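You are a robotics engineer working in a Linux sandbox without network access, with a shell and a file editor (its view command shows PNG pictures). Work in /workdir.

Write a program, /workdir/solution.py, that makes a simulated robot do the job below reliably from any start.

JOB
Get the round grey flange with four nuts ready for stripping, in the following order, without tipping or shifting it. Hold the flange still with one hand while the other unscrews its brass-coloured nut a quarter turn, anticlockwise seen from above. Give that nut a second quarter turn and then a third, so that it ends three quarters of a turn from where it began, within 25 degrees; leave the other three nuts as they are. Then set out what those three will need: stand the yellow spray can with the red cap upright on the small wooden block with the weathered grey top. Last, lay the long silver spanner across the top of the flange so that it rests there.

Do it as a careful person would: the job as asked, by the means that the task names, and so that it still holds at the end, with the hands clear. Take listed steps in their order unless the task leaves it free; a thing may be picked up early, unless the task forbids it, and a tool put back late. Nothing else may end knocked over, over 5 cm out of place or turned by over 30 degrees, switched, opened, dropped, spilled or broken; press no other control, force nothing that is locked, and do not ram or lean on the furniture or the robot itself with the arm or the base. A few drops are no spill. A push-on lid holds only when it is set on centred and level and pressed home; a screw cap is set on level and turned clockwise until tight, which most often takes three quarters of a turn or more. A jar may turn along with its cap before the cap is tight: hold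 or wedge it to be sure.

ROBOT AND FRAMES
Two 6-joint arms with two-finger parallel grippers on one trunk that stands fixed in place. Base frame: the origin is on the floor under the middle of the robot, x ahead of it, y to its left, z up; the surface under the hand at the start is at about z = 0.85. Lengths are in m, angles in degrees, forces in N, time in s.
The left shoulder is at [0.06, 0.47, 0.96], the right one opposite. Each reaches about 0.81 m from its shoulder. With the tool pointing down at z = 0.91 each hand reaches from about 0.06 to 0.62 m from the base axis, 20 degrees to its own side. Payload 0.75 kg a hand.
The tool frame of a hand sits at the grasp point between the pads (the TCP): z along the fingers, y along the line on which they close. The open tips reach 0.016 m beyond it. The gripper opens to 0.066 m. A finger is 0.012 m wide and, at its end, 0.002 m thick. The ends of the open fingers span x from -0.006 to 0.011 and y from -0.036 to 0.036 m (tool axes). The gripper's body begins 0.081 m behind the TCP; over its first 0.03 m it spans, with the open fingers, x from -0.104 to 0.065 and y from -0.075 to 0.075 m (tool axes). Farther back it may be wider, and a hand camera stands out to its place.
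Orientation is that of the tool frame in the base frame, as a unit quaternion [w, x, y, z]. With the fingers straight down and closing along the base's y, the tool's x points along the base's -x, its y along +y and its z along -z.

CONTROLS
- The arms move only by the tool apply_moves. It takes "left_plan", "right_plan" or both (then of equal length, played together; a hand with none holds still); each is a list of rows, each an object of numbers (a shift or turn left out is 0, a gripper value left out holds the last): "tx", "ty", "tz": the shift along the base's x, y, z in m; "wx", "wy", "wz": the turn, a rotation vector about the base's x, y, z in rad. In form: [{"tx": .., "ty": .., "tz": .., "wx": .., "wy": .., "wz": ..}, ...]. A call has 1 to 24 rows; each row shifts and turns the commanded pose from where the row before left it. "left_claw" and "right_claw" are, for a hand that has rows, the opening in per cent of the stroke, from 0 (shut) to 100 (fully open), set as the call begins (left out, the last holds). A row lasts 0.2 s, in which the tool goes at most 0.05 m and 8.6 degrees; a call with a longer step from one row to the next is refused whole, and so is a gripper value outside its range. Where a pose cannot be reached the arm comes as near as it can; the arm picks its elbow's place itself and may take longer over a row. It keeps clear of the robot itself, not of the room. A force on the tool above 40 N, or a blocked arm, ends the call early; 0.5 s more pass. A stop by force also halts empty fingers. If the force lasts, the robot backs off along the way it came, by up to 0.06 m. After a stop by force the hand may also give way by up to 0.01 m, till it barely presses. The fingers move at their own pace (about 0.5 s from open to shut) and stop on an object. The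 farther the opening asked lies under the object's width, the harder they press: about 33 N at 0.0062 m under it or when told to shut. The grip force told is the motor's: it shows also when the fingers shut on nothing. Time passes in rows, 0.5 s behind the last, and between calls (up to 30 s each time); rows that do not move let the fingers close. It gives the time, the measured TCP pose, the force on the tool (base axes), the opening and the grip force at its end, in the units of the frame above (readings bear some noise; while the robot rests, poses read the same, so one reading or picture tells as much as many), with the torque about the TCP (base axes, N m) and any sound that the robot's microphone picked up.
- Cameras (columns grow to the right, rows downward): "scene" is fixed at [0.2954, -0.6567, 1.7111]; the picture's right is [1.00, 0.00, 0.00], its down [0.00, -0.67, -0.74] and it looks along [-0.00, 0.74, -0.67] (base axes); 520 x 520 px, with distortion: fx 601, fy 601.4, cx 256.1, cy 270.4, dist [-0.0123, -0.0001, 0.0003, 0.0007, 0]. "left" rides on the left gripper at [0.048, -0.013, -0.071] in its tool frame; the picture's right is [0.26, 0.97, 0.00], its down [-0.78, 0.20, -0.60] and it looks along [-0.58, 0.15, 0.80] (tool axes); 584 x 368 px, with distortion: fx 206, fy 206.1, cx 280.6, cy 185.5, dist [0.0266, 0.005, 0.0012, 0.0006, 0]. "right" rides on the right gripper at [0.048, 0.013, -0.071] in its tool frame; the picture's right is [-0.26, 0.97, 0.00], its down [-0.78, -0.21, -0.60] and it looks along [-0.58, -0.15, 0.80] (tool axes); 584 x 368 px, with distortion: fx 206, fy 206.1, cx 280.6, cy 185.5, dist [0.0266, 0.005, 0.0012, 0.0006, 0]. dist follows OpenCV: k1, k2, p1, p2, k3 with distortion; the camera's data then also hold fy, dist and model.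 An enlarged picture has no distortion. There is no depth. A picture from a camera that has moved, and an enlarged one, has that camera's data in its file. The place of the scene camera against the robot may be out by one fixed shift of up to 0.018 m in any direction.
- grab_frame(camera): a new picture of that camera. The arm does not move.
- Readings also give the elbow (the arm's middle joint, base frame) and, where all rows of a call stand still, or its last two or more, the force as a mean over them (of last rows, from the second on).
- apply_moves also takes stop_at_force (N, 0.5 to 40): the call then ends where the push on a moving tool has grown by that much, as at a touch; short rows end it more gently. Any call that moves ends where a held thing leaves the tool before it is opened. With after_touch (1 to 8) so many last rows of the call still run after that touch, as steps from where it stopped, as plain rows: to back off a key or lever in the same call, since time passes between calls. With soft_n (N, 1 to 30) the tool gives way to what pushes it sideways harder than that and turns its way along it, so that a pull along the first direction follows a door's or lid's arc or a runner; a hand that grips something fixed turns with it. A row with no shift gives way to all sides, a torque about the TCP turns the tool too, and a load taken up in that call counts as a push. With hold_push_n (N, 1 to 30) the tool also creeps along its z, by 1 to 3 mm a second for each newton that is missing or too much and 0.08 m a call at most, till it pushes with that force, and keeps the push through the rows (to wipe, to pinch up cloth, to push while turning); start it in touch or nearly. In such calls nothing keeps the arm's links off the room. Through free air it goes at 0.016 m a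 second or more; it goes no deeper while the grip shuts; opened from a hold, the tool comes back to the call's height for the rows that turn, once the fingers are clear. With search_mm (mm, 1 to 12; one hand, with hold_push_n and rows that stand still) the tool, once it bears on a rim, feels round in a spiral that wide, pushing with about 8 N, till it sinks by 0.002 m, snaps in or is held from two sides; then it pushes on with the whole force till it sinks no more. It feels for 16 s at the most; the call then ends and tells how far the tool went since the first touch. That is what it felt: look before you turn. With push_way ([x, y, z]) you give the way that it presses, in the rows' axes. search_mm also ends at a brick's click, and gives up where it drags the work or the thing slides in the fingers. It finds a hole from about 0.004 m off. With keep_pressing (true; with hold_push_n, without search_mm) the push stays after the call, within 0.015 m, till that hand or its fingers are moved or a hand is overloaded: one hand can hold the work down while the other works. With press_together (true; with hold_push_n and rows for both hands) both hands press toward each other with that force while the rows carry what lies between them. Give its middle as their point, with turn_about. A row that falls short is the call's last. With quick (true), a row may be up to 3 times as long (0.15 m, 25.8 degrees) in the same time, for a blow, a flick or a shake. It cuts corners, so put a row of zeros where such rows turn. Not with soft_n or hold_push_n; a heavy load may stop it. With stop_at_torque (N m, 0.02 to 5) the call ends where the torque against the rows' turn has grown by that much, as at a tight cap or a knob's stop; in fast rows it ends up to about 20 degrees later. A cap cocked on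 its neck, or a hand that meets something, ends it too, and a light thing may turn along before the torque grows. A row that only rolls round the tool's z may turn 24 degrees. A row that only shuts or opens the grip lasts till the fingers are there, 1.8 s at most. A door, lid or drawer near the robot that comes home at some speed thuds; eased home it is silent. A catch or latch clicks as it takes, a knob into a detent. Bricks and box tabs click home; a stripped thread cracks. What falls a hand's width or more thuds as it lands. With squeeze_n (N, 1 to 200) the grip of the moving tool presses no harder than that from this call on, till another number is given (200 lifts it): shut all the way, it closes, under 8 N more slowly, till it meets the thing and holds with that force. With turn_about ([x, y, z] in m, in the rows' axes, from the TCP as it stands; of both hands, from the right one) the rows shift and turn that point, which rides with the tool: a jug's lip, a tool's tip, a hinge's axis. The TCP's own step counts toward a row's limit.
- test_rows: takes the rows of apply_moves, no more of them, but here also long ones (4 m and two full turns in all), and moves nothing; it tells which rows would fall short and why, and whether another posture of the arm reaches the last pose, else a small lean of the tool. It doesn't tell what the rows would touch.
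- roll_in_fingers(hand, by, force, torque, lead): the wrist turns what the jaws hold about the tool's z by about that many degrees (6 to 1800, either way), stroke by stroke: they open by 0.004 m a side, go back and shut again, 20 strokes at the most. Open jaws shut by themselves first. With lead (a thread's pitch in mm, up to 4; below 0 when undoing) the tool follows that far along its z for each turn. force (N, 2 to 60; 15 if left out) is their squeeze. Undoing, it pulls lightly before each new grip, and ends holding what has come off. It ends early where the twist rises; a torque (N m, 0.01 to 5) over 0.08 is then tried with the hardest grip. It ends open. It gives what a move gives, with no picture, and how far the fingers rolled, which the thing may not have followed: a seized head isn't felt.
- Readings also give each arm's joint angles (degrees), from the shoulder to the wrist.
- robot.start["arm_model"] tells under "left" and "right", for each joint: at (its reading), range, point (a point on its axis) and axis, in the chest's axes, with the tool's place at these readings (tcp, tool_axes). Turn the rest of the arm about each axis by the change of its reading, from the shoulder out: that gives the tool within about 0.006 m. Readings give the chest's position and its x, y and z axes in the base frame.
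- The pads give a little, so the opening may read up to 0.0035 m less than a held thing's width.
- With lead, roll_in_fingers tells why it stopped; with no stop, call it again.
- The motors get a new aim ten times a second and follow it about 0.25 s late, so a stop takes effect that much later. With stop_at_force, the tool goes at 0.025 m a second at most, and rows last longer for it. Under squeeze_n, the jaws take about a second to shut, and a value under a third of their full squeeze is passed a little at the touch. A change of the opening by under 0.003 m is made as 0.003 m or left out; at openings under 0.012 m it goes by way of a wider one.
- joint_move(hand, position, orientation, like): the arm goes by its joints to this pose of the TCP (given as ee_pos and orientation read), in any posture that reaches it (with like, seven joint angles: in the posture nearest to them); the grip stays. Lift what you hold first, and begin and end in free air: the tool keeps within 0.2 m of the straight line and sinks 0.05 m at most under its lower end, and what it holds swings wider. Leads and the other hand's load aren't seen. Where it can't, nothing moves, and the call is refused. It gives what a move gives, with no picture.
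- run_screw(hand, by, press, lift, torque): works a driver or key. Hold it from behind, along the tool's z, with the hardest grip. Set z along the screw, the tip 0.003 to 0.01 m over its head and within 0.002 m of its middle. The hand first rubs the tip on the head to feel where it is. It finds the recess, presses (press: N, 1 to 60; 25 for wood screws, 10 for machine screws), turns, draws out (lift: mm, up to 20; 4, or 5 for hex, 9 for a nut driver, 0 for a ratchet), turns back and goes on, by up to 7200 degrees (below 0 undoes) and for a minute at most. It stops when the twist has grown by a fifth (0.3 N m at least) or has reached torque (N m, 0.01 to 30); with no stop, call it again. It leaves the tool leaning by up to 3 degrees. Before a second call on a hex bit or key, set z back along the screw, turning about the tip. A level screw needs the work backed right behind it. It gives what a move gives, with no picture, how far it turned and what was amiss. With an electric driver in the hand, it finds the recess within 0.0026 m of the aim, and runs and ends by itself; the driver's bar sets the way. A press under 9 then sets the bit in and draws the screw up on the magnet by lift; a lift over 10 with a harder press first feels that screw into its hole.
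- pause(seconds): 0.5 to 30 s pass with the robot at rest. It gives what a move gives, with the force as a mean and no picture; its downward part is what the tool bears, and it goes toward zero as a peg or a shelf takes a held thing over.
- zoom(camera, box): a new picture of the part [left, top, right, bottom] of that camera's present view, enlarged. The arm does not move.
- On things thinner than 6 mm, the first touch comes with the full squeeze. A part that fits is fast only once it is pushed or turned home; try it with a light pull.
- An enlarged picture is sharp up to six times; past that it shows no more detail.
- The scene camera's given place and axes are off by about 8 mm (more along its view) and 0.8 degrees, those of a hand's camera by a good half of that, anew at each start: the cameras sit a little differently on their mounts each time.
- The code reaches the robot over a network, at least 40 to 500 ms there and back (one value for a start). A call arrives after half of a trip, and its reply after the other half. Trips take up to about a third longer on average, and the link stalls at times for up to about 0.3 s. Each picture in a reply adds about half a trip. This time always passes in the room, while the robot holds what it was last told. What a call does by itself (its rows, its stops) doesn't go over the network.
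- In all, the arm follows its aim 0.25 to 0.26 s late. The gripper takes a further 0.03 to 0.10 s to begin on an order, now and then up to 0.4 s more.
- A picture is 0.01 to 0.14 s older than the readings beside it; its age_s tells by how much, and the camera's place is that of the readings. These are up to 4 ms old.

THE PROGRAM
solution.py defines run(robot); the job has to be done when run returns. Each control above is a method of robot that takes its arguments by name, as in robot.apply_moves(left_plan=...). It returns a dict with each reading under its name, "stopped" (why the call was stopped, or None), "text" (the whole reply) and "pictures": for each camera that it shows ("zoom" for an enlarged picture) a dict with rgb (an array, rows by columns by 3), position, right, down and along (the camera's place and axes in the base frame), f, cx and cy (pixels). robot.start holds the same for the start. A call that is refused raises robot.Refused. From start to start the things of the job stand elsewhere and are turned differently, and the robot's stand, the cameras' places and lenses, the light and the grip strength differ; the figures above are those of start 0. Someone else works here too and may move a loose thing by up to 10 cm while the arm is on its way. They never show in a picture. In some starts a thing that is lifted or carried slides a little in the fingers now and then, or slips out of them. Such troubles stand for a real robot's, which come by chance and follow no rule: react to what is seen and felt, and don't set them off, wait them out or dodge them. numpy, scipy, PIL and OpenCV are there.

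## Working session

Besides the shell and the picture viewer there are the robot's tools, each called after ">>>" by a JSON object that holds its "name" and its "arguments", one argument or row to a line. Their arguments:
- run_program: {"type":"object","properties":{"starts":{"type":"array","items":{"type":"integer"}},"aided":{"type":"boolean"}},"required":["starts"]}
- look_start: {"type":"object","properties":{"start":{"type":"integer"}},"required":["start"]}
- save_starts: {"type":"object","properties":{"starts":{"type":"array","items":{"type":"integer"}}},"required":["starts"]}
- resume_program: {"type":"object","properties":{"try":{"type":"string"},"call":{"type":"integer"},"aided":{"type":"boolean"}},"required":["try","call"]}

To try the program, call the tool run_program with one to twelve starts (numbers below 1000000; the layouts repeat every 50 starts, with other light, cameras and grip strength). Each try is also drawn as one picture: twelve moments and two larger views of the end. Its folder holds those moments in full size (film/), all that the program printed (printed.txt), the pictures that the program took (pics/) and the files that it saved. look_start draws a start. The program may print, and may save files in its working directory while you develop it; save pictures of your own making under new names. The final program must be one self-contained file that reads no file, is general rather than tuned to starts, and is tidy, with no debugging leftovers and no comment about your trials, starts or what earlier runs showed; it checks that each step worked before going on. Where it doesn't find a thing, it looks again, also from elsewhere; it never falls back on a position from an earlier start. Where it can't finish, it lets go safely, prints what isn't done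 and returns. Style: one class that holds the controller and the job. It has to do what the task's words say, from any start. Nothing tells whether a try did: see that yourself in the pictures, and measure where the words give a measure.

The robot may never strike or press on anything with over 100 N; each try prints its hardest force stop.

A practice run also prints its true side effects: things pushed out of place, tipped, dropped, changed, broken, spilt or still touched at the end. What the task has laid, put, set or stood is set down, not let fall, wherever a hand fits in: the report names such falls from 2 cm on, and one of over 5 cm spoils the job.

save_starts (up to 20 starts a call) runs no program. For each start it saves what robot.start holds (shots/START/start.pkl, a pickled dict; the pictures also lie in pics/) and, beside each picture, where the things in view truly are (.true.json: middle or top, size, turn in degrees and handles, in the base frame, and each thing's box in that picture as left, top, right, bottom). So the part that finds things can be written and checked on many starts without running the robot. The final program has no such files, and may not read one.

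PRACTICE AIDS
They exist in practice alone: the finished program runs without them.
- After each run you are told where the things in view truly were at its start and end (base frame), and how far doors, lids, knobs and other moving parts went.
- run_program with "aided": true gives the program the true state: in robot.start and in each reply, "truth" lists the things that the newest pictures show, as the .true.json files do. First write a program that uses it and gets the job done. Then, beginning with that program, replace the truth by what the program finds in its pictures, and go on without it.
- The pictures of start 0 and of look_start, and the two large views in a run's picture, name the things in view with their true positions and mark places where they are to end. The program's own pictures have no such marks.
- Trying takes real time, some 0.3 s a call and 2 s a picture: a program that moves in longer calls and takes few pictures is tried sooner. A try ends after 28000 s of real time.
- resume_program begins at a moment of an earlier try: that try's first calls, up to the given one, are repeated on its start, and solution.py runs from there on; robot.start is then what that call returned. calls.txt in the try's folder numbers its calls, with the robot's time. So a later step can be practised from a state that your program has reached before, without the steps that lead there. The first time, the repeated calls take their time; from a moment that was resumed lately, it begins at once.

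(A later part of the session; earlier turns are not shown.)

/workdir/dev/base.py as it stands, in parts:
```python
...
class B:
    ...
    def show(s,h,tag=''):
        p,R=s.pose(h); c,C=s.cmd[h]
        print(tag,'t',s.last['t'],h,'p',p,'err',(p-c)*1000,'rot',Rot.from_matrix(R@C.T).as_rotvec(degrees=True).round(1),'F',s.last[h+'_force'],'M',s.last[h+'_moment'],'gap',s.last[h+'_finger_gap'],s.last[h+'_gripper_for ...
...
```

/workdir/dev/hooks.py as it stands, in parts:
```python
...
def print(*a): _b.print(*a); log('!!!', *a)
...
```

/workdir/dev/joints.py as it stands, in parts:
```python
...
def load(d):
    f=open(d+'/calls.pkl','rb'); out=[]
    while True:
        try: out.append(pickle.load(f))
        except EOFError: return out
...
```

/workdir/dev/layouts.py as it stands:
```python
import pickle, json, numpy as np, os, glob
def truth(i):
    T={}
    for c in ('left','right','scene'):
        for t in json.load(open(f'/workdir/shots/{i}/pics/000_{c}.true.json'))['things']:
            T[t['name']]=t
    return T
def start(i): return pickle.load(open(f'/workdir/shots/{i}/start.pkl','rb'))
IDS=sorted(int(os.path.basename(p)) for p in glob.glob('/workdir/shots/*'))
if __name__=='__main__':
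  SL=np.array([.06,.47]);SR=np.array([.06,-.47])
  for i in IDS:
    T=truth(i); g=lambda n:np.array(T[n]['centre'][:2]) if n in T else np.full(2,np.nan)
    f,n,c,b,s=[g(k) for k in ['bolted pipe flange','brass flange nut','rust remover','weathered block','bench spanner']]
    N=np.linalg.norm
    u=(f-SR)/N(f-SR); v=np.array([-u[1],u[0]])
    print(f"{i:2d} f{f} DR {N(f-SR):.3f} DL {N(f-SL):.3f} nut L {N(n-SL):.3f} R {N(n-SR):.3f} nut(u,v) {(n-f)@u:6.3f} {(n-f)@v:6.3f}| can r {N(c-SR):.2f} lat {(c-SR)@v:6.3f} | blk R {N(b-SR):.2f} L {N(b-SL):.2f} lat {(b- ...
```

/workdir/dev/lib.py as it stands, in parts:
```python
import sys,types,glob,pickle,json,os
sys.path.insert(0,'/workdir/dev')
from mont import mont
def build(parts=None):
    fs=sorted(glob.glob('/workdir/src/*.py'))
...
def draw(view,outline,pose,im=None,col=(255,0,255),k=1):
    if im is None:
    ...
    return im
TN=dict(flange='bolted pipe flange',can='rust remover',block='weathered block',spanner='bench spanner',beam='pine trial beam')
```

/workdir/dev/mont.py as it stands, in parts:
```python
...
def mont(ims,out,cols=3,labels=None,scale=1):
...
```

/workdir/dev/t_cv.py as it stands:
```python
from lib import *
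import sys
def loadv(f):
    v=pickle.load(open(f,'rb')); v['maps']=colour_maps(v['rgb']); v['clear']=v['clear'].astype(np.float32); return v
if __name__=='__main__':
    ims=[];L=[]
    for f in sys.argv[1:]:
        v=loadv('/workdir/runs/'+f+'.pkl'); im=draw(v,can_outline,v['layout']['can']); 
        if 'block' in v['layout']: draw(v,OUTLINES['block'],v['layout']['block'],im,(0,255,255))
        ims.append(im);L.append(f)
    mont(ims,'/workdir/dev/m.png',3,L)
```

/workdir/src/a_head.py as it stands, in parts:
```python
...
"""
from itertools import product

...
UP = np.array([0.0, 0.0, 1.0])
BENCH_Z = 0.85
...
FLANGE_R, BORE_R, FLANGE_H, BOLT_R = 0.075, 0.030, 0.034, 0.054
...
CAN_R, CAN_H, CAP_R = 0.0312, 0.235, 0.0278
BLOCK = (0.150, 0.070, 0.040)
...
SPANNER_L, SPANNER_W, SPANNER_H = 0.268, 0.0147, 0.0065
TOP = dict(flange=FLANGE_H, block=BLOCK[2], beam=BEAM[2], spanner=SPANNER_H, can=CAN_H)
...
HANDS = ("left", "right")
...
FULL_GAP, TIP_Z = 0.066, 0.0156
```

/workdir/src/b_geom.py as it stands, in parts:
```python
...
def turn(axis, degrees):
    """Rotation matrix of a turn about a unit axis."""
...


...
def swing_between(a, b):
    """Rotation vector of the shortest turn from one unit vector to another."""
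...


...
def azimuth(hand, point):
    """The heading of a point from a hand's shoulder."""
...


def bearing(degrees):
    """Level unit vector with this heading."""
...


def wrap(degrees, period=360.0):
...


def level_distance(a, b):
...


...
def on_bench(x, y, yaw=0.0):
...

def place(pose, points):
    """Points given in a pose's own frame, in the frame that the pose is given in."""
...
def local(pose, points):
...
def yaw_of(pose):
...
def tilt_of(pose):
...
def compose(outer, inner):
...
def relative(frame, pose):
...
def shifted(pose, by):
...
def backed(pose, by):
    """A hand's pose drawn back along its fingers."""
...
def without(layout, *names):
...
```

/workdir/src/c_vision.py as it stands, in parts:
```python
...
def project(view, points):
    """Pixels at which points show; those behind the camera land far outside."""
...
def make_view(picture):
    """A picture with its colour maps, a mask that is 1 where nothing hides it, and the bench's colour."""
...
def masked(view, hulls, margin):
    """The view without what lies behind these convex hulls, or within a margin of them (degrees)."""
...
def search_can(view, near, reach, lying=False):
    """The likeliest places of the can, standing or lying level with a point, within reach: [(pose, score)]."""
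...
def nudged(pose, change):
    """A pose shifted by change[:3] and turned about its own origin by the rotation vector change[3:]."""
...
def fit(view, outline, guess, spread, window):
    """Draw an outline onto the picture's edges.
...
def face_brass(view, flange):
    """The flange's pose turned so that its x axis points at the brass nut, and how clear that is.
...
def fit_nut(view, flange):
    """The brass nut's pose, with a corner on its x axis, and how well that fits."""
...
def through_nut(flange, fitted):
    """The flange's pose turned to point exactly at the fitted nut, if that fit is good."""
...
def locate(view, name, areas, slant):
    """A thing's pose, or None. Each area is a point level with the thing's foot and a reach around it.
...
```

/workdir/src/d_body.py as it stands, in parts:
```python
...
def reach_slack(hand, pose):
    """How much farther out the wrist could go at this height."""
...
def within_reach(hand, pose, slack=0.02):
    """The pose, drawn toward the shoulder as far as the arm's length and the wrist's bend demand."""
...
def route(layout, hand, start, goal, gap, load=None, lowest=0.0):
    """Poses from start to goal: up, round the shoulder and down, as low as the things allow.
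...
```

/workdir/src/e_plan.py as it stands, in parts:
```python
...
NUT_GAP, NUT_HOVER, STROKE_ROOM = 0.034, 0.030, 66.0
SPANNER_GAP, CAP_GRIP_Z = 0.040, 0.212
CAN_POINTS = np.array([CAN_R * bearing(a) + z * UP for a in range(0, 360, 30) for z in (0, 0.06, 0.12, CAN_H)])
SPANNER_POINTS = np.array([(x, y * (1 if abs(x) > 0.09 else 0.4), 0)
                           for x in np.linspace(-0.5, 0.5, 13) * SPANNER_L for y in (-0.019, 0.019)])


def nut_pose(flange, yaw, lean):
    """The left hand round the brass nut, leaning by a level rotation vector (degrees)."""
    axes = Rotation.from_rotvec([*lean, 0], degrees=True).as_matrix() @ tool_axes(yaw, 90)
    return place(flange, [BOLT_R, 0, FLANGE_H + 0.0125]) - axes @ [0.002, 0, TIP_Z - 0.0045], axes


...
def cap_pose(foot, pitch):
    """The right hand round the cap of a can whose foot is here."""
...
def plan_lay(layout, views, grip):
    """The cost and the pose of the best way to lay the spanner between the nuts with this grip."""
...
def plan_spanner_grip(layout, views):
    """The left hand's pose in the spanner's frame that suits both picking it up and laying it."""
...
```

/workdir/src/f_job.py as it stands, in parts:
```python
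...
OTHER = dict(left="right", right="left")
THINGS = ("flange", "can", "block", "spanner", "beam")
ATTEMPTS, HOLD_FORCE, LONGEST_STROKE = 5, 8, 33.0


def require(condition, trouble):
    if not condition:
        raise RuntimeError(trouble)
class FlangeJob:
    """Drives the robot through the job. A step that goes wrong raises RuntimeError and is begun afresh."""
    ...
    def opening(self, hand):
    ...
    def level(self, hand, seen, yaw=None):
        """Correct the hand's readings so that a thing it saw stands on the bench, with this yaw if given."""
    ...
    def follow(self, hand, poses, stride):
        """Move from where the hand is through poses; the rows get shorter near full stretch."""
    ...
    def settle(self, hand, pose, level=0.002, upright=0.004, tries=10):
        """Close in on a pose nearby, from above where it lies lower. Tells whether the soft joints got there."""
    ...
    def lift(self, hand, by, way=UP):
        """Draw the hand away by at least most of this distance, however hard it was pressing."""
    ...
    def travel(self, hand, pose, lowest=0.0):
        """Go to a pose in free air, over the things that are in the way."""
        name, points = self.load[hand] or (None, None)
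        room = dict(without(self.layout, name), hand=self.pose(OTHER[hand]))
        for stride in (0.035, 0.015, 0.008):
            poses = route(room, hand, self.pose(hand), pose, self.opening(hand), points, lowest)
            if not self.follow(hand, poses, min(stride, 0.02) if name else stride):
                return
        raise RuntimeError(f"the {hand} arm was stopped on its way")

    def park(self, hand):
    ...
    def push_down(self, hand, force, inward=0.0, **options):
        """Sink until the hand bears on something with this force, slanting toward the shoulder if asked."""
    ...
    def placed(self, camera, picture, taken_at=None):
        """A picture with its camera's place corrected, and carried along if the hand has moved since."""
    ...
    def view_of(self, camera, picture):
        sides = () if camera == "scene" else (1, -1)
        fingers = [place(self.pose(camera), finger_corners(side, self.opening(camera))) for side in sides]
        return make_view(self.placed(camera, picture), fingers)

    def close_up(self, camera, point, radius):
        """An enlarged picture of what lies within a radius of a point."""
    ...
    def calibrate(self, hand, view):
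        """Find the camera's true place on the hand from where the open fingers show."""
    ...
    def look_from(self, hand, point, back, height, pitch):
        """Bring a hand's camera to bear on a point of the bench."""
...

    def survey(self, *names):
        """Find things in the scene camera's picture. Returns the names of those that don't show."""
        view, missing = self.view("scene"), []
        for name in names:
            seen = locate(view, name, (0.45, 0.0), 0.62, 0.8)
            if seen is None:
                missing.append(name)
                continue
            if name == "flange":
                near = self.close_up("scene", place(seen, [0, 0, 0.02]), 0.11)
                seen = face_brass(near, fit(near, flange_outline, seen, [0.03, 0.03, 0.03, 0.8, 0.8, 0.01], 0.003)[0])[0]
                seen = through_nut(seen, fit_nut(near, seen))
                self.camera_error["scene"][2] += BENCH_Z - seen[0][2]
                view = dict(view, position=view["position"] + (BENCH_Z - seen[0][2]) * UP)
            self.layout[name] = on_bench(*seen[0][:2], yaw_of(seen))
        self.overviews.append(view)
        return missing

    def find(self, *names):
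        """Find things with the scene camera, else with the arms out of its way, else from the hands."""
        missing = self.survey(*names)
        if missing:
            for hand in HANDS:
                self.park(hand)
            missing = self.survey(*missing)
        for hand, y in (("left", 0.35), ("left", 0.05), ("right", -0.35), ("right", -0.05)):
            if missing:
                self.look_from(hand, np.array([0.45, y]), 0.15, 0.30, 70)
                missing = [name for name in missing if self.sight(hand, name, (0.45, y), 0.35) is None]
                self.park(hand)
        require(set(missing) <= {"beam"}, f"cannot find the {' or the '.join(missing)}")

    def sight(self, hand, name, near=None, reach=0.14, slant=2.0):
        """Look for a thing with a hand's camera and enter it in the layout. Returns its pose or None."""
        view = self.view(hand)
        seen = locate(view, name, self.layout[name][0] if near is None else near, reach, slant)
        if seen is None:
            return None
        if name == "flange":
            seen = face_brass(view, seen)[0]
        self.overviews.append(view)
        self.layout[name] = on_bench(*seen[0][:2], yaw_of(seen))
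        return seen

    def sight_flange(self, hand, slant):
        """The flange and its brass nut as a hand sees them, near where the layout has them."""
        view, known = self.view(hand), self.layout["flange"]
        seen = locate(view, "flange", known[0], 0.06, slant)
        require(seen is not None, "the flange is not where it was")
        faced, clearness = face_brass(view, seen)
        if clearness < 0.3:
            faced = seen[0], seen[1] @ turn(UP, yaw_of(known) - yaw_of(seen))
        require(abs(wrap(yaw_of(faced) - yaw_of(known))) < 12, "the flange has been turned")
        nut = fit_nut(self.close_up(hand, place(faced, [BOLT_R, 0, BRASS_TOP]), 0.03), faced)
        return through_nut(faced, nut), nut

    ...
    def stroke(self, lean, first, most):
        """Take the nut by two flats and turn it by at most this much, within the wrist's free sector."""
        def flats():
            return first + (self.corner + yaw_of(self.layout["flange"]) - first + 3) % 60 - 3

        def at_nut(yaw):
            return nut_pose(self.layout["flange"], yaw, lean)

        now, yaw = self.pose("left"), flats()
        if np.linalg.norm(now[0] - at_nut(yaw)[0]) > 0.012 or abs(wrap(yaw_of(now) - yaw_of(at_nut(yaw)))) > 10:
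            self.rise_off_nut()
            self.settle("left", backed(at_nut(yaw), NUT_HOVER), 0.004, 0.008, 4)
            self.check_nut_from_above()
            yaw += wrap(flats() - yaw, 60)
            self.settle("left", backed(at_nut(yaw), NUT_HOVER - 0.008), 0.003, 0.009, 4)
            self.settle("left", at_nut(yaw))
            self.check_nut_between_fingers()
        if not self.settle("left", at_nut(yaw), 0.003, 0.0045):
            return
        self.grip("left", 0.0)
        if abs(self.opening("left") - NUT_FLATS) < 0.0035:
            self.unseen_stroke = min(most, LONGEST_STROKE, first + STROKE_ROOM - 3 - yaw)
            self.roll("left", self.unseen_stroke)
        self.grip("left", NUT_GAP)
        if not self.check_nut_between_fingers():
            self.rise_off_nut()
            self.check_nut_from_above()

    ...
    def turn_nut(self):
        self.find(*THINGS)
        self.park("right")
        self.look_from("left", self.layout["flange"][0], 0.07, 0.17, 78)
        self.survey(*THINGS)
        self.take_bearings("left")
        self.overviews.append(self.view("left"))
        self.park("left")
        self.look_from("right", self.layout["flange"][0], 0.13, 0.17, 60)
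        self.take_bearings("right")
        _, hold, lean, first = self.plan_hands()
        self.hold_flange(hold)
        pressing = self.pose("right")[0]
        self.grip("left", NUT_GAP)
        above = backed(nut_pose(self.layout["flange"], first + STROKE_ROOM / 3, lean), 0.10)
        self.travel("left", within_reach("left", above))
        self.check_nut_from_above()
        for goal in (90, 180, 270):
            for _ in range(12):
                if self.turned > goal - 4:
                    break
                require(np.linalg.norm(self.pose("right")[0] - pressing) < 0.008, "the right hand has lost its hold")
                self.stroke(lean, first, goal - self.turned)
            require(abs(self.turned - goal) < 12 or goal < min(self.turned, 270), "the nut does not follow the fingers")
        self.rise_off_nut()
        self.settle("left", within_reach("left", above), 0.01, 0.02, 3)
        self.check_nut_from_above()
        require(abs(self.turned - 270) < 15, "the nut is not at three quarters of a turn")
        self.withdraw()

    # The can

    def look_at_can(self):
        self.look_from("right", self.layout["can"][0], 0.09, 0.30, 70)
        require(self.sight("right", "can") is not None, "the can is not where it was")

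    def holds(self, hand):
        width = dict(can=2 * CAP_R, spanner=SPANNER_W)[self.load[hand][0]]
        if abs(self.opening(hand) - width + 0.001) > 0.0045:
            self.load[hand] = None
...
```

```bash
cd /workdir && python3 - <<'E'
p='src/c_vision.py'; s=open(p).read()
s+='''

RESTS_ON = dict(can="block", spanner="flange")
CAN_POINTS = np.array([CAN_R * bearing(a) + z * UP for a in range(0, 360, 30) for z in (0, 0.06, 0.12, CAN_H)])
FLANGE_POINTS = np.array([(FLANGE_R + 0.002) * bearing(a) + z * UP for a in range(0, 360, 15) for z in (0, FLANGE_H)])


def seek(view, layout, name, near, reach, slant):
    """Locate a thing on the bench or on top of what it belongs on, leaving out what hides it or looks like it."""
    hulls = [place(layout[other], points) for other, points, matters in [
        ("can", CAN_POINTS, name != "can"), ("flange", FLANGE_POINTS, name == "spanner")] if matters and other in layout]
    areas, base = [(on_bench(*near[:2])[0], reach)], RESTS_ON.get(name)
    if base in layout and level_distance(layout[base][0], near) < reach + 0.07:
        areas.append((layout[base][0] + TOP[base] * UP, 0.07))
    return locate(masked(view, hulls, 0), name, areas, slant)


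def at_rest(name, seen):
    """A seen pose set level, on the bench or on top of what the thing belongs on."""
    top = TOP[RESTS_ON[name]] if name in RESTS_ON else 0.0
    return shifted(on_bench(*seen[0][:2], yaw_of(seen)), top * (seen[0][2] > BENCH_Z + top / 2) * UP)
'''
open(p,'w').write(s)

p='src/e_plan.py'; s=open(p).read()
s=s.replace('''CAN_POINTS = np.array([CAN_R * bearing(a) + z * UP for a in range(0, 360, 30) for z in (0, 0.06, 0.12, CAN_H)])
''','')
s=s.replace('''for y in (-0.019, 0.019)])
''','''for y in (-0.019, 0.019)])
LOAD_POINTS = dict(can=CAN_POINTS, spanner=SPANNER_POINTS)
''',1)
s=s.replace('TIP_Z - 0.0045], axes','TIP_Z - 0.0035], axes')
open(p,'w').write(s)

p='src/a_head.py'; s=open(p).read()
s=s.replace('from itertools import product','from collections import namedtuple\nfrom itertools import product')
open(p,'w').write(s)

p='src/f_job.py'; s=open(p).read()
def rep(a,b,new):
    global s
    i=s.index(a); j=s.index(b,i); s=s[:i]+new+s[j:]
s=s.replace('''ATTEMPTS, HOLD_FORCE, LONGEST_STROKE = 5, 8, 33.0
''','''ATTEMPTS, HOLD_FORCE, LONGEST_STROKE = 5, 8, 33.0

# What a hand holds: the thing, its pose in the tool frame, and the hand's pose when it took it.
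Load = namedtuple("Load", "name pose source")
''')
rep('''        name, points = self.load[hand] or (None, None)''','''        raise RuntimeError(f"the {hand} arm was stopped''','''        load = self.load[hand]
        room = dict(without(self.layout, load and load.name), hand=self.pose(OTHER[hand]))
        points = load and place(load.pose, LOAD_POINTS[load.name])
        for stride in (0.02 if load else 0.035, 0.015, 0.008):
            if not self.follow(hand, route(room, hand, self.pose(hand), pose, self.opening(hand), points, lowest), stride):
                return
''')
s=s.replace('return make_view(self.placed(camera, picture), fingers)','return masked(make_view(self.placed(camera, picture)), fingers, 0.7)')
rep('    def survey(self, *names):','    def find(self, *names):','''    def survey(self, *names):
        """Find things in the scene camera's picture. Returns the names of those that don't show."""
        view, missing = self.view("scene"), []
        for name in names:
            seen = seek(view, self.layout, name, (0.45, 0.0), 0.62, 0.8)
            if seen is None:
                missing.append(name)
                continue
            if name == "flange":
                near = self.close_up("scene", place(seen, [0, 0, 0.02]), 0.11)
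                seen = face_brass(near, fit(near, flange_outline, seen, [0.03, 0.03, 0.03, 0.8, 0.8, 0.01], 0.003)[0])[0]
                seen = through_nut(seen, fit_nut(near, seen))
                self.camera_error["scene"][2] += BENCH_Z - seen[0][2]
                view = dict(view, position=view["position"] + (BENCH_Z - seen[0][2]) * UP)
            self.layout[name] = at_rest(name, seen)
        self.overviews.append(view)
        return missing

''')
rep('    def sight(self, hand, name','    def sight_flange(','''    def sight(self, camera, name, near=None, reach=0.14):
        """Look for a thing near a point, or near its last place, and enter it in the layout. Tells whether it shows."""
        view, near = self.view(camera), self.layout[name][0] if near is None else near
        seen = seek(view, self.layout, name, near, reach, 0.8 if camera == "scene" else 2)
        if seen is not None:
            self.layout[name] = at_rest(name, face_brass(view, seen)[0] if name == "flange" else seen)
            self.overviews.append(view)
        return seen is not None

''')
s=s.replace('if self.sight(hand, name, (0.45, y), 0.35) is None]','if not self.sight(hand, name, (0.45, y), 0.35)]')
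s=s.replace('seen = locate(view, "flange", known[0], 0.06, slant)','seen = locate(view, "flange", [(known[0], 0.06)], slant)')
s=s.replace('if not self.settle("left", at_nut(yaw), 0.003, 0.0045):','if not self.settle("left", at_nut(yaw), 0.003, 0.0033):')
s=s.replace('''            self.settle("left", at_nut(yaw))
''','''            self.settle("left", at_nut(yaw), 0.002, 0.0033)
''')
s=s.replace('''        require(abs(self.turned - 270) < 15, "the nut is not at three quarters of a turn")
        self.withdraw()
''','''        require(abs(self.turned - 270) < 15, "the nut is not at three quarters of a turn")
''')
s=s[:s.index('    # The can\n')]+'''    # Carrying

    def take(self, hand, name, pose):
        """Shut the fingers on a thing that has this pose."""
        self.grip(hand, 0.0)
        self.load[hand] = Load(name, relative(self.pose(hand), pose), self.pose(hand))
        require(self.holds(hand), f"the fingers missed the {name}")

    def holds(self, hand):
        if self.load[hand]:
            width = dict(can=2 * CAP_R, spanner=SPANNER_W)[self.load[hand].name]
            if abs(self.opening(hand) - width + 0.001) > 0.0045:
                self.load[hand] = None
        return self.load[hand] is not None

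    def check_load(self, hand):
        name = self.load[hand].name
        require(self.holds(hand), f"the {name} slipped out")

    def carried(self, hand):
        return compose(self.pose(hand), self.load[hand].pose)

    def bringing(self, hand, pose):
        """The hand's pose that gives what it holds this pose."""
        return compose(pose, relative(self.load[hand].pose, (np.zeros(3), np.eye(3))))

    def put_down(self, hand):
        """Lower what the hand holds until it is borne, let go and draw the fingers clear."""
        name = self.load[hand].name
        self.push_down(hand, 2)
        self.layout[name] = at_rest(name, self.carried(hand))
        self.load[hand] = None
        self.grip(hand, FULL_GAP if name == "can" else SPANNER_GAP - 0.008)
        self.lift(hand, 0.09, -self.pose(hand)[1][:, 2])

    def put_back(self, hand):
        """Return what the hand holds to where it came from."""
        above = shifted(self.load[hand].source, 0.025 * UP)
        self.lift(hand, 0.02)
        self.travel(hand, above)
        self.settle(hand, above, 0.004, 0.008, 3)
        if self.holds(hand):
            self.put_down(hand)

    # The can

    def look_at_can(self):
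        self.look_from("right", self.layout["can"][0], 0.09, self.layout["can"][0][2] - BENCH_Z + 0.30, 70)
        require(self.sight("right", "can"), "the can is not where it was")

    def pick_can(self, destination):
        """Take the can by its cap, steeply but so that the arm reaches the destination too."""
        self.grip("right", FULL_GAP)
        self.look_at_can()
        feet = self.layout["can"][0], destination + 0.03 * UP
        pitch = next((p for p in (55, 45, 35) if min(reach_slack("right", cap_pose(foot, p)) for foot in feet) > 0.045), 25)
        self.travel("right", backed(cap_pose(feet[0], pitch), 0.085))
        self.settle("right", backed(cap_pose(feet[0], pitch), 0.07), 0.004, 0.008, 4)
        seen = locate(self.view("right"), "can", [(feet[0], 0.03)], 2)
        require(seen is not None, "the can is not before the fingers")
        foot = place(seen, [0, 0, CAP_GRIP_Z]) - CAP_GRIP_Z * UP
        for back in (0.05, 0.0):
            there = self.settle("right", backed(cap_pose(foot, pitch), back), 0.003, 0.006, 6)
        require(there, "the right hand does not get round the can's cap")
        self.take("right", "can", (foot, turn(UP, azimuth("right", foot))))

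    def carry_can(self, foot):
        """Lift the can and bring its foot here, upright."""
        pose = self.bringing("right", (foot, turn(UP, azimuth("right", foot))))
        require(reach_slack("right", pose) > 0.01, "the can's place is out of reach")
        self.settle("right", shifted(self.pose("right"), (foot - self.carried("right")[0]) * UP), 0.008, 0.008, 5)
        self.check_load("right")
        self.travel("right", pose)
        self.settle("right", pose, 0.004, 0.008, 3)
        self.check_load("right")

    def set_can_aside(self, spot):
        self.pick_can(spot)
        self.carry_can(spot + 0.03 * UP)
        self.put_down("right")
        self.look_at_can()

    def sight_can_over_block(self):
        """The carried can as the scene camera sees it, and the way from its foot to the middle of the block's top."""
        foot = self.carried("right")[0]
        view = self.close_up("scene", foot + 0.08 * UP, 0.18)
        can = locate(view, "can", [(foot, 0.05)], 3)
        self.check_load("right")
        require(can is not None, "the carried can does not show")
        self.layout["can"] = can
        block = seek(view, self.layout, "block", self.layout["block"][0], 0.14, 0.8)
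        require(block is not None, "the block does not show")
        self.layout["block"] = at_rest("block", block)
        return can, block[0] + BLOCK[2] * UP - can[0]

    def can_is_set(self):
        self.find("can", "block")
        along, across, height = np.abs(local(self.layout["block"], self.layout["can"][0]))
        return along < 0.05 and across < 0.02 and height > 0.02

    def stand_can(self):
        if self.can_is_set():
            return
        self.pick_can(self.layout["block"][0] + BLOCK[2] * UP)
        self.carry_can(self.layout["block"][0] + (BLOCK[2] + 0.025) * UP)
        for _ in range(6):
            can, way = self.sight_can_over_block()
            if np.hypot(*way[:2]) < 0.006 and tilt_of(can) < 2.5:
                break
            upright = nudged(can, np.r_[way + 0.018 * UP, swing_between(can[1][:, 2], UP)])
            self.settle("right", compose(upright, relative(can, self.pose("right"))), 0.003, 0.006, 5)
        require(np.hypot(*way[:2]) < 0.012, "the can does not get over the block")
        self.push_down("right", 2)
        can, way = self.sight_can_over_block()
        require(np.linalg.norm(way) < 0.02 and tilt_of(can) < 7, "the can does not stand on the block")
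        self.put_down("right")
        self.withdraw()
        require(self.can_is_set(), "the can is not on the block")

    # The spanner

    def pick_spanner(self):
        """Take the spanner by its middle."""
        self.grip("left", FULL_GAP)
        self.look_from("left", self.layout["spanner"][0], 0.06, 0.20, 80)
        require(self.sight("left", "spanner"), "the spanner is not where it was")
        grip = plan_spanner_grip(self.layout, self.overviews)
        self.travel("left", shifted(compose(self.layout["spanner"], grip), 0.10 * UP))
        for height in (0.09, 0.04):
            self.settle("left", shifted(compose(self.layout["spanner"], grip), height * UP), 0.004, 0.01, 3)
            seen, support, _ = fit(self.view("left"), spanner_outline, self.layout["spanner"], [0.01, 0.01, 0.005, 0.5, 1, 4], 0.007)
            require(support > 0.4, "the spanner is not under the fingers")
            self.layout["spanner"] = at_rest("spanner", seen)
        self.grip("left", SPANNER_GAP)
        target = compose(self.layout["spanner"], grip)
        self.settle("left", shifted(target, 0.015 * UP), 0.003, 0.007, 5)
        self.push_down("left", 2)
        self.take("left", "spanner", compose(self.pose("left"), relative(grip, (np.zeros(3), np.eye(3)))))
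        self.lift("left", 0.05)
        self.check_load("left")
        return grip

    def spanner_is_laid(self):
        self.find("spanner")
        along, across, height = np.abs(local(self.layout["spanner"], self.layout["flange"][0]))
        return along < 0.04 and across < 0.022 and height > 0.02

    def lay_spanner(self):
        if self.spanner_is_laid():
            return
        self.find("flange", "spanner")
        grip = self.pick_spanner()
        laid = plan_lay(self.layout, self.overviews, grip)[1]
        across = relative(self.layout["flange"], laid)
        self.travel("left", within_reach("left", shifted(compose(laid, grip), 0.085 * UP)), BENCH_Z + 0.13)
        for height in (0.06, 0.015):
            self.check_load("left")
            self.layout["flange"] = self.level("left", self.sight_flange("left", 2)[0])
            laid = compose(self.layout["flange"], across)
            self.settle("left", shifted(compose(laid, grip), height * UP), 0.003, 0.007, 5)
        self.check_load("left")
        self.put_down("left")
        self.withdraw()
        self.find("flange")
        require(self.spanner_is_laid(), "the spanner is not across the flange")

    # The job

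    def withdraw(self):
        """Put back what is held, free the fingers and park both hands."""
        for hand in HANDS:
            if self.holds(hand):
                self.put_back(hand)
            if hand == "left" and self.opening(hand) < NUT_GAP - 0.005:
                self.grip(hand, NUT_GAP)
            if self.pose(hand)[0][2] < BENCH_Z + 0.11:
                self.lift(hand, 0.08, -self.pose(hand)[1][:, 2] if hand == "left" else UP)
            self.park(hand)
            if self.opening(hand) < FULL_GAP - 0.003:
                self.grip(hand, FULL_GAP)

    def attempt(self, step):
        """Run a step until it has worked and the hands are clear. Tells whether it did."""
        for count in range(ATTEMPTS):
            try:
                if count:
                    self.withdraw()
                step()
                self.withdraw()
                return True
            except (RuntimeError, self.robot.Refused) as trouble:
                print(f"Trouble: {trouble}.")
        return False

    def run(self):
        for hand in HANDS:
            self.calibrate(hand, self.view_of(hand, self.robot.start["pictures"][hand]))
        steps = [(self.turn_nut, "turning the brass nut"), (self.stand_can, "standing the can on the block"),
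                 (self.lay_spanner, "laying the spanner across the flange")]
        for index, (step, _) in enumerate(steps):
            if not self.attempt(step):
                self.attempt(self.withdraw)
                print("Not done: " + ", ".join(what for _, what in steps[index:]) + ".")
                return
        print(f"Done: the nut is turned by {self.turned:.0f} degrees, the can and the spanner are set out.")


def run(robot):
    FlangeJob(robot).run()
'''
open(p,'w').write(s)
E
cat > dev/t_scene2.py <<'E'
from t_cv import *
from layouts import truth,start,IDS
import time
LAY=pickle.load(open('/workdir/dev/lay.pkl','rb'))
def one(i):
    pic=dict(start(i)['pictures']['scene']); T=LAY[i]; s=f'{i:2d}'; t0=time.time()
    v=make_view(pic); f=locate(v,'flange',[(np.array([.45,0.1,.85]),.45)],.8)
    f,_,_=fit(v,flange_outline,f,[.03,.03,.03,.8,.8,.01],.002)
    pic['position']=pic['position']+T['flange'][0]-f[0]; v=make_view(pic); lay=dict(flange=T['flange'])
    for n in ('can','block','can','spanner','beam'):
        q=seek(v,lay,n,(.45,0),.62,.8)
        if q is None: s+=f' |{n[:2]} NONE'; continue
        lay[n]=at_rest(n,q)
        s+=f' |{n[:2]} {np.round((q[0]-T[n][0])*1000).astype(int)} {wrap(yaw_of(q)-yaw_of(T[n]),360 if n=="spanner" else 180)*(n!="can"):.0f}'
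    return s+f' {time.time()-t0:.0f}s'
if __name__=='__main__':
    from multiprocessing import Pool
    for s in Pool(2).imap(one,IDS): print(s)
    for f in ('v184','v185','v220'):
        v=loadv(f'/workdir/runs/011_start2/{f}_scene.pkl'); lay=v['layout']
        for n in ('can','block','flange','spanner'):
            q=seek(v,lay,n,(.45,0),.62,.8); print(f,n,q and (q[0],yaw_of(q)),v['truth'][TN[n]]['centre'])
E
cd dev && OMP_NUM_THREADS=1 python3 t_scene2.py
```

```text
 0 |ca [ -1   6 -16] -0 |bl [-2 -5  1] -0 |ca [ -1   6 -16] -0 |sp [-2  1  1] 0 |be [ 0 -5  2] 0 7s
 1 |ca [-17 -16  -6] -0 |bl [-4 -1  0] -1 |ca [-17 -16  -6] -0 |sp [4 3 0] -1 |be [-4 -2  1] -1 7s
 2 |ca [ -7 -19  -9] 0 |bl [-4 -3  0] 0 |ca [ -7 -19  -9] 0 |sp [-3  3  1] -0 |be [2 1 1] 0 7s
 3 |ca [ -9 -19  -5] -0 |bl [ 1 -1  1] 1 |ca [ -9 -19  -5] -0 |sp [0 4 1] -0 |be [2 0 4] 0 7s
 4 |ca NONE |bl [ 0 -6  0] 1 |ca NONE |sp [-4  0  1] 1 |be [ 5 -4  4] 0 7s
 5 |ca [ 3  1 16] 0 |bl [-3 -3  0] -0 |ca [ 3  1 16] 0 |sp [3 1 0] -0 |be [-2 -1  2] -0 7s
 6 |ca [-4 -4 10] -0 |bl [-2  2  0] -0 |ca [-4 -4 10] -0 |sp [-2  5  1] -1 |be [-2 -2  1] -0 7s
 7 |ca [ -6   2 -16] 0 |bl [-1 -5  0] 1 |ca [ -6   2 -16] 0 |sp [0 0 0] 1 |be [ 0 -3  1] 0 7s
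 8 |ca [ 7 -2 15] -0 |bl [ 1 -4  0] 0 |ca [ 7 -2 15] -0 |sp [-3  2  1] 1 |be [ 3 -2  4] 1 7s
 9 |ca [-15  -2 -15] -0 |bl [-2 -1  0] -1 |ca [-15  -2 -15] -0 |sp [5 1 1] -1 |be [-1 -4  0] -1 7s
10 |ca [-13  -4 -16] 0 |bl [-1 -1  0] -1 |ca [-13  -4 -16] 0 |sp [-7  8  1] -1 |be [ 2 -5  5] -0 7s
11 |ca [-10  -6  -3] -0 |bl [-4 -5  1] 0 |ca [-10  -6  -3] -0 |sp [-1 -2  1] -1 |be [  1 -11   5] -1 7s
12 |ca [-17 -12 -11] 0 |bl [-4  1  1] -0 |ca [-17 -12 -11] 0 |sp [4 4 1] -1 |be [-3 -4  3] -1 8s
13 |ca [-12  -6   1] -0 |bl [-6 -1  0] 0 |ca [-12  -6   1] -0 |sp [-3  4  0] 0 |be [ 2 -7  6] -1 7s
14 |ca [-7 -2 -1] 0 |bl [-3 -3  0] -1 |ca [-7 -2 -1] 0 |sp [-4  1  1] -0 |be [ 1 -5  1] 0 7s
15 |ca [-11 -11   1] 0 |bl [-4 -3  0] -1 |ca [-11 -11   1] 0 |sp [0 0 1] -1 |be [ 0 -1  2] -0 7s
16 |ca [-6 -7 -5] 0 |bl [ 1 -5  0] 1 |ca [-6 -7 -5] 0 |sp [-3 -1  1] 0 |be [ 4 -1  2] 1 8s
17 |ca [-3 -6  8] -0 |bl [-2 -3  1] -1 |ca [-3 -6  8] -0 |sp [-3  0  1] -1 |be [ 0 -5  3] -0 8s
18 |ca [ -1   0 -15] -0 |bl [ 3 -8  0] 0 |ca [ -1   0 -15] -0 |sp [-4 13  1] 0 |be [ 6 -2 -1] 1 8s
19 |ca [ -6 -40 -13] -0 |bl [-1 -6  0] -0 |ca [ -6 -40 -13] -0 |sp [-1  5  1] 1 |be [ 2 -7  3] 1 8s
20 |ca [ 3 -2  1] 0 |bl [ 4 -2  0] 0 |ca [ 3 -2  1] 0 |sp [-3 -3  1] 1 |be [8 1 0] 1 8s
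21 |ca [-20 -15   0] 0 |bl [-11  -4   1] -1 |ca [-20 -15   0] 0 |sp [4 4 0] -0 |be [-3 -3  4] -1 7s
22 |ca [-8 -2  1] 0 |bl [ 1 -3  3] 0 |ca [-8 -2  1] 0 |sp [1 1 2] -1 |be [ 1 -3  1] -0 7s
23 |ca [  5 -19   0] -0 |bl [ 4 -6  0] 2 |ca [  5 -19   0] -0 |sp [-6 -1  1] 1 |be [11 -2  4] 2 7s
24 |ca [ -4 -17  -3] -0 |bl [-2 -1 -1] -1 |ca [ -4 -17  -3] -0 |sp [-1  4  1] -0 |be [ 2 -2  1] 0 7s
25 |ca [-6  0 -6] 0 |bl [-8 -2  0] -0 |ca [-6  0 -6] 0 |sp [-2  0  1] -1 |be [ 1 -4  3] -0 7s
26 |ca [-11 -13  -3] -0 |bl [-1  1  2] 1 |ca [-11 -13  -3] -0 |sp [-2  1  0] 1 |be [2 1 2] -0 7s
27 |ca [-11  -4  -7] -0 |bl [-4 -1  0] 1 |ca [-11  -4  -7] -0 |sp [-1  1  1] -0 |be [ 2 -7  3] -0 7s
28 |ca [-25 -20 -11] -0 |bl [-5 -2  1] -0 |ca [-25 -20 -11] -0 |sp [2 3 0] -0 |be [-3 -2  2] -1 7s
29 |ca [-10  -8   5] -0 |bl [-7 -3  2] -1 |ca [-10  -8   5] -0 |sp [-1  1  1] -1 |be [-2 -1  3] -0 7s
30 |ca [-21 -20 -15] -0 |bl [-4  3  0] -0 |ca [-21 -20 -15] -0 |sp [3 6 1] -1 |be [-4  0  1] -1 7s
31 |ca [-6 -8  2] -0 |bl [ 0 -4  0] -0 |ca [-6 -8  2] -0 |sp [2 6 0] 0 |be [ 5 -9  3] -0 7s
32 |ca [-4 -1 -4] -0 |bl [-1 -2  1] -0 |ca [-4 -1 -4] -0 |sp [-3  0  1] 0 |be [ 2 -1  1] 0 7s
33 |ca [-1 -6  4] 0 |bl [-1 -4  0] -0 |ca [-1 -6  4] 0 |sp [-1  0  1] -0 |be [ 2 -4 -1] -0 7s
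34 |ca [ -6 -24 -17] -0 |bl [ 1 -3  0] 0 |ca [ -6 -24 -17] -0 |sp [0 0 2] 1 |be [ 4 -1  1] 1 7s
v184 can (array([ 0.2475, -0.0392,  0.8903]), 0.0025683820124154195) [0.259, -0.041, 1.008]
v184 block (array([ 0.2544, -0.0335,  0.8495]), 61.50488553037211) [0.262, -0.039, 0.87]
v184 flange (array([0.481 , 0.1579, 0.8486]), -2.7813234444002843e-05) [0.486, 0.151, 0.867]
v184 spanner (array([0.2974, 0.41  , 0.8509]), 49.55206671109256) [0.304, 0.401, 0.853]
v185 can None [0.259, -0.041, 1.008]
v185 block None [0.262, -0.039, 0.87]
v185 flange (array([0.4811, 0.1593, 0.8503]), 0.0015310347135981956) [0.486, 0.151, 0.867]
v185 spanner None [0.304, 0.401, 0.853]
v220 can None [0.259, -0.041, 1.008]
v220 block None [0.262, -0.039, 0.87]
v220 flange (array([0.481 , 0.159 , 0.8495]), 0.0007831784702203784) [0.486, 0.151, 0.867]
v220 spanner (array([0.4933, 0.1555, 0.885 ]), -26.79523393548643) [0.498, 0.147, 0.887]
```

```bash
cd /workdir/dev && cat > t_can3.py <<'E'
from t_cv import *
from layouts import truth,start,IDS
LAY=pickle.load(open('/workdir/dev/lay.pkl','rb'))
ims=[];L=[]
for i in map(int,sys.argv[1:]):
    pic=dict(start(i)['pictures']['scene']); T=LAY[i]
    v=make_view(pic); f=locate(v,'flange',[(np.array([.45,0.1,.85]),.45)],.8)
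    f,_,_=fit(v,flange_outline,f,[.03,.03,.03,.8,.8,.01],.002)
    pic['position']=pic['position']+T['flange'][0]-f[0]; v=make_view(pic)
    out=[]
    for pose,score in search_can(v,np.array([.45,0,.85]),.62):
        q,s,vis=fit(v,can_outline,pose,[.02,.02,.003,.8,.8,.01],.005); out.append((s+score,s,score,q,pose))
    print(i,' | '.join(f'{o[2]:.2f}/{o[1]:.2f} {np.round((o[4][0]-T["can"][0])*1000).astype(int)}->{np.round((o[3][0]-T["can"][0])*1000).astype(int)}' for o in out[:5]))
    k=4; im=cv2.resize(v['rgb'],None,fx=k,fy=k,interpolation=cv2.INTER_CUBIC)
    im=draw(v,can_outline,T['can'],im,(0,255,255),k)
    if out: draw(v,can_outline,max(out,key=lambda o:o[0])[3],im,(255,0,255),k)
    u=project(v,T['can'][0]+.12*UP).astype(int)*k; ims.append(im[u[1]-250:u[1]+250,u[0]-170:u[0]+170]); L.append(i)
mont(ims,'m.png',5,L)
E
python3 t_can3.py 4 19 28 30 0 5 20 33 1 7
```

```text
4 0.20/0.07 [  0 -34 -12]->[  1 -31 -12] | 0.20/0.10 [  4 -34   0]->[  5 -26   0] | 0.16/0.26 [ 20 -14  12]->[17 -9 12] | 0.16/0.84 [12  6 -4]->[ 1 -7 -4] | 0.16/0.82 [ 12 -18  -8]->[ 0 -7 -8]
19 0.95/0.91 [ -4 -24  -4]->[ -2 -28  -5] | 0.94/0.96 [ -8 -36 -12]->[ -6 -39 -12] | 0.93/0.82 [ 0 -8  8]->[  3 -10   7] | 0.90/0.68 [ 4  8 16]->[ 6  2 15] | 0.85/0.95 [ -8 -48 -16]->[ -8 -45 -16]
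28 0.92/0.83 [-25 -19 -12]->[-25 -20 -11] | 0.91/0.82 [-17 -15  -4]->[-19 -15  -3] | 0.90/0.80 [-5 -7 12]->[-6 -6 12] | 0.67/0.78 [ 3  1 16]->[-3 -4 16] | 0.66/0.83 [-33 -27 -16]->[-29 -22 -16]
30 0.97/0.98 [-20 -19 -16]->[-21 -20 -15] | 0.96/0.98 [-12  -7  -4]->[-15 -12  -6] | 0.93/0.96 [-4  5  8]->[-7 -1  6] | 0.90/0.78 [ 0 13 16]->[-1  6 14] | 0.70/0.98 [-24 -31 -16]->[-21 -20 -15]
0 0.51/0.63 [ -4   5 -16]->[ -1   6 -16] | 0.48/0.63 [-4  1 -4]->[ 0  0 -6] | 0.48/0.59 [ 0 -7  4]->[ 0 -7  3] | 0.47/0.44 [  0 -15  16]->[  1 -16  15] | 0.29/0.63 [  0  -7 -12]->[ -1   4 -13]
5 0.96/0.76 [-4 -5  8]->[-4 -6  8] | 0.95/0.78 [ 4 -1 16]->[ 3  1 16] | 0.94/0.72 [-12  -9   0]->[-10 -10   1] | 0.93/0.70 [-20 -13 -12]->[-20 -14 -11] | 0.77/0.68 [-32 -17 -16]->[-23 -16 -15]
20 0.54/0.83 [  2  -2 -12]->[ -2   2 -11] | 0.53/0.93 [ 6 -6  0]->[ 3 -2  1] | 0.51/0.78 [ 10 -18  16]->[ 8 -5 14] | 0.44/0.84 [18 -6 12]->[ 6 -3  9] | 0.41/0.16 [18 -2  0]->[13  3  0]
33 0.34/0.81 [ -4 -17  -8]->[-4 -3 -8] | 0.32/0.86 [  0 -21   4]->[-1 -6  4] | 0.31/0.81 [ 8 -5 -8]->[-4 -3 -8] | 0.29/0.86 [16 -5  4]->[-1 -6  4] | 0.28/0.88 [  0 -29  16]->[ 2 -9 16]
1 0.88/0.84 [-23 -25 -16]->[-23 -24 -15] | 0.87/0.93 [-15 -17  -8]->[-17 -16  -7] | 0.86/0.87 [-3 -1  8]->[-6 -3  8] | 0.85/0.91 [-11  -9   0]->[-11  -9   1] | 0.83/0.84 [ 5  7 16]->[-1  4 14]
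7 0.49/0.94 [ -2   1 -16]->[ -6   2 -16] | 0.47/0.93 [ 6 -7  0]->[-2 -3 -1] | 0.47/0.86 [ 10 -11  12]->[ 0 -8 11] | 0.44/0.94 [-6 -7 -8]->[-4  0 -9] | 0.42/0.86 [ -2 -19  12]->[ 0 -8 11]
```

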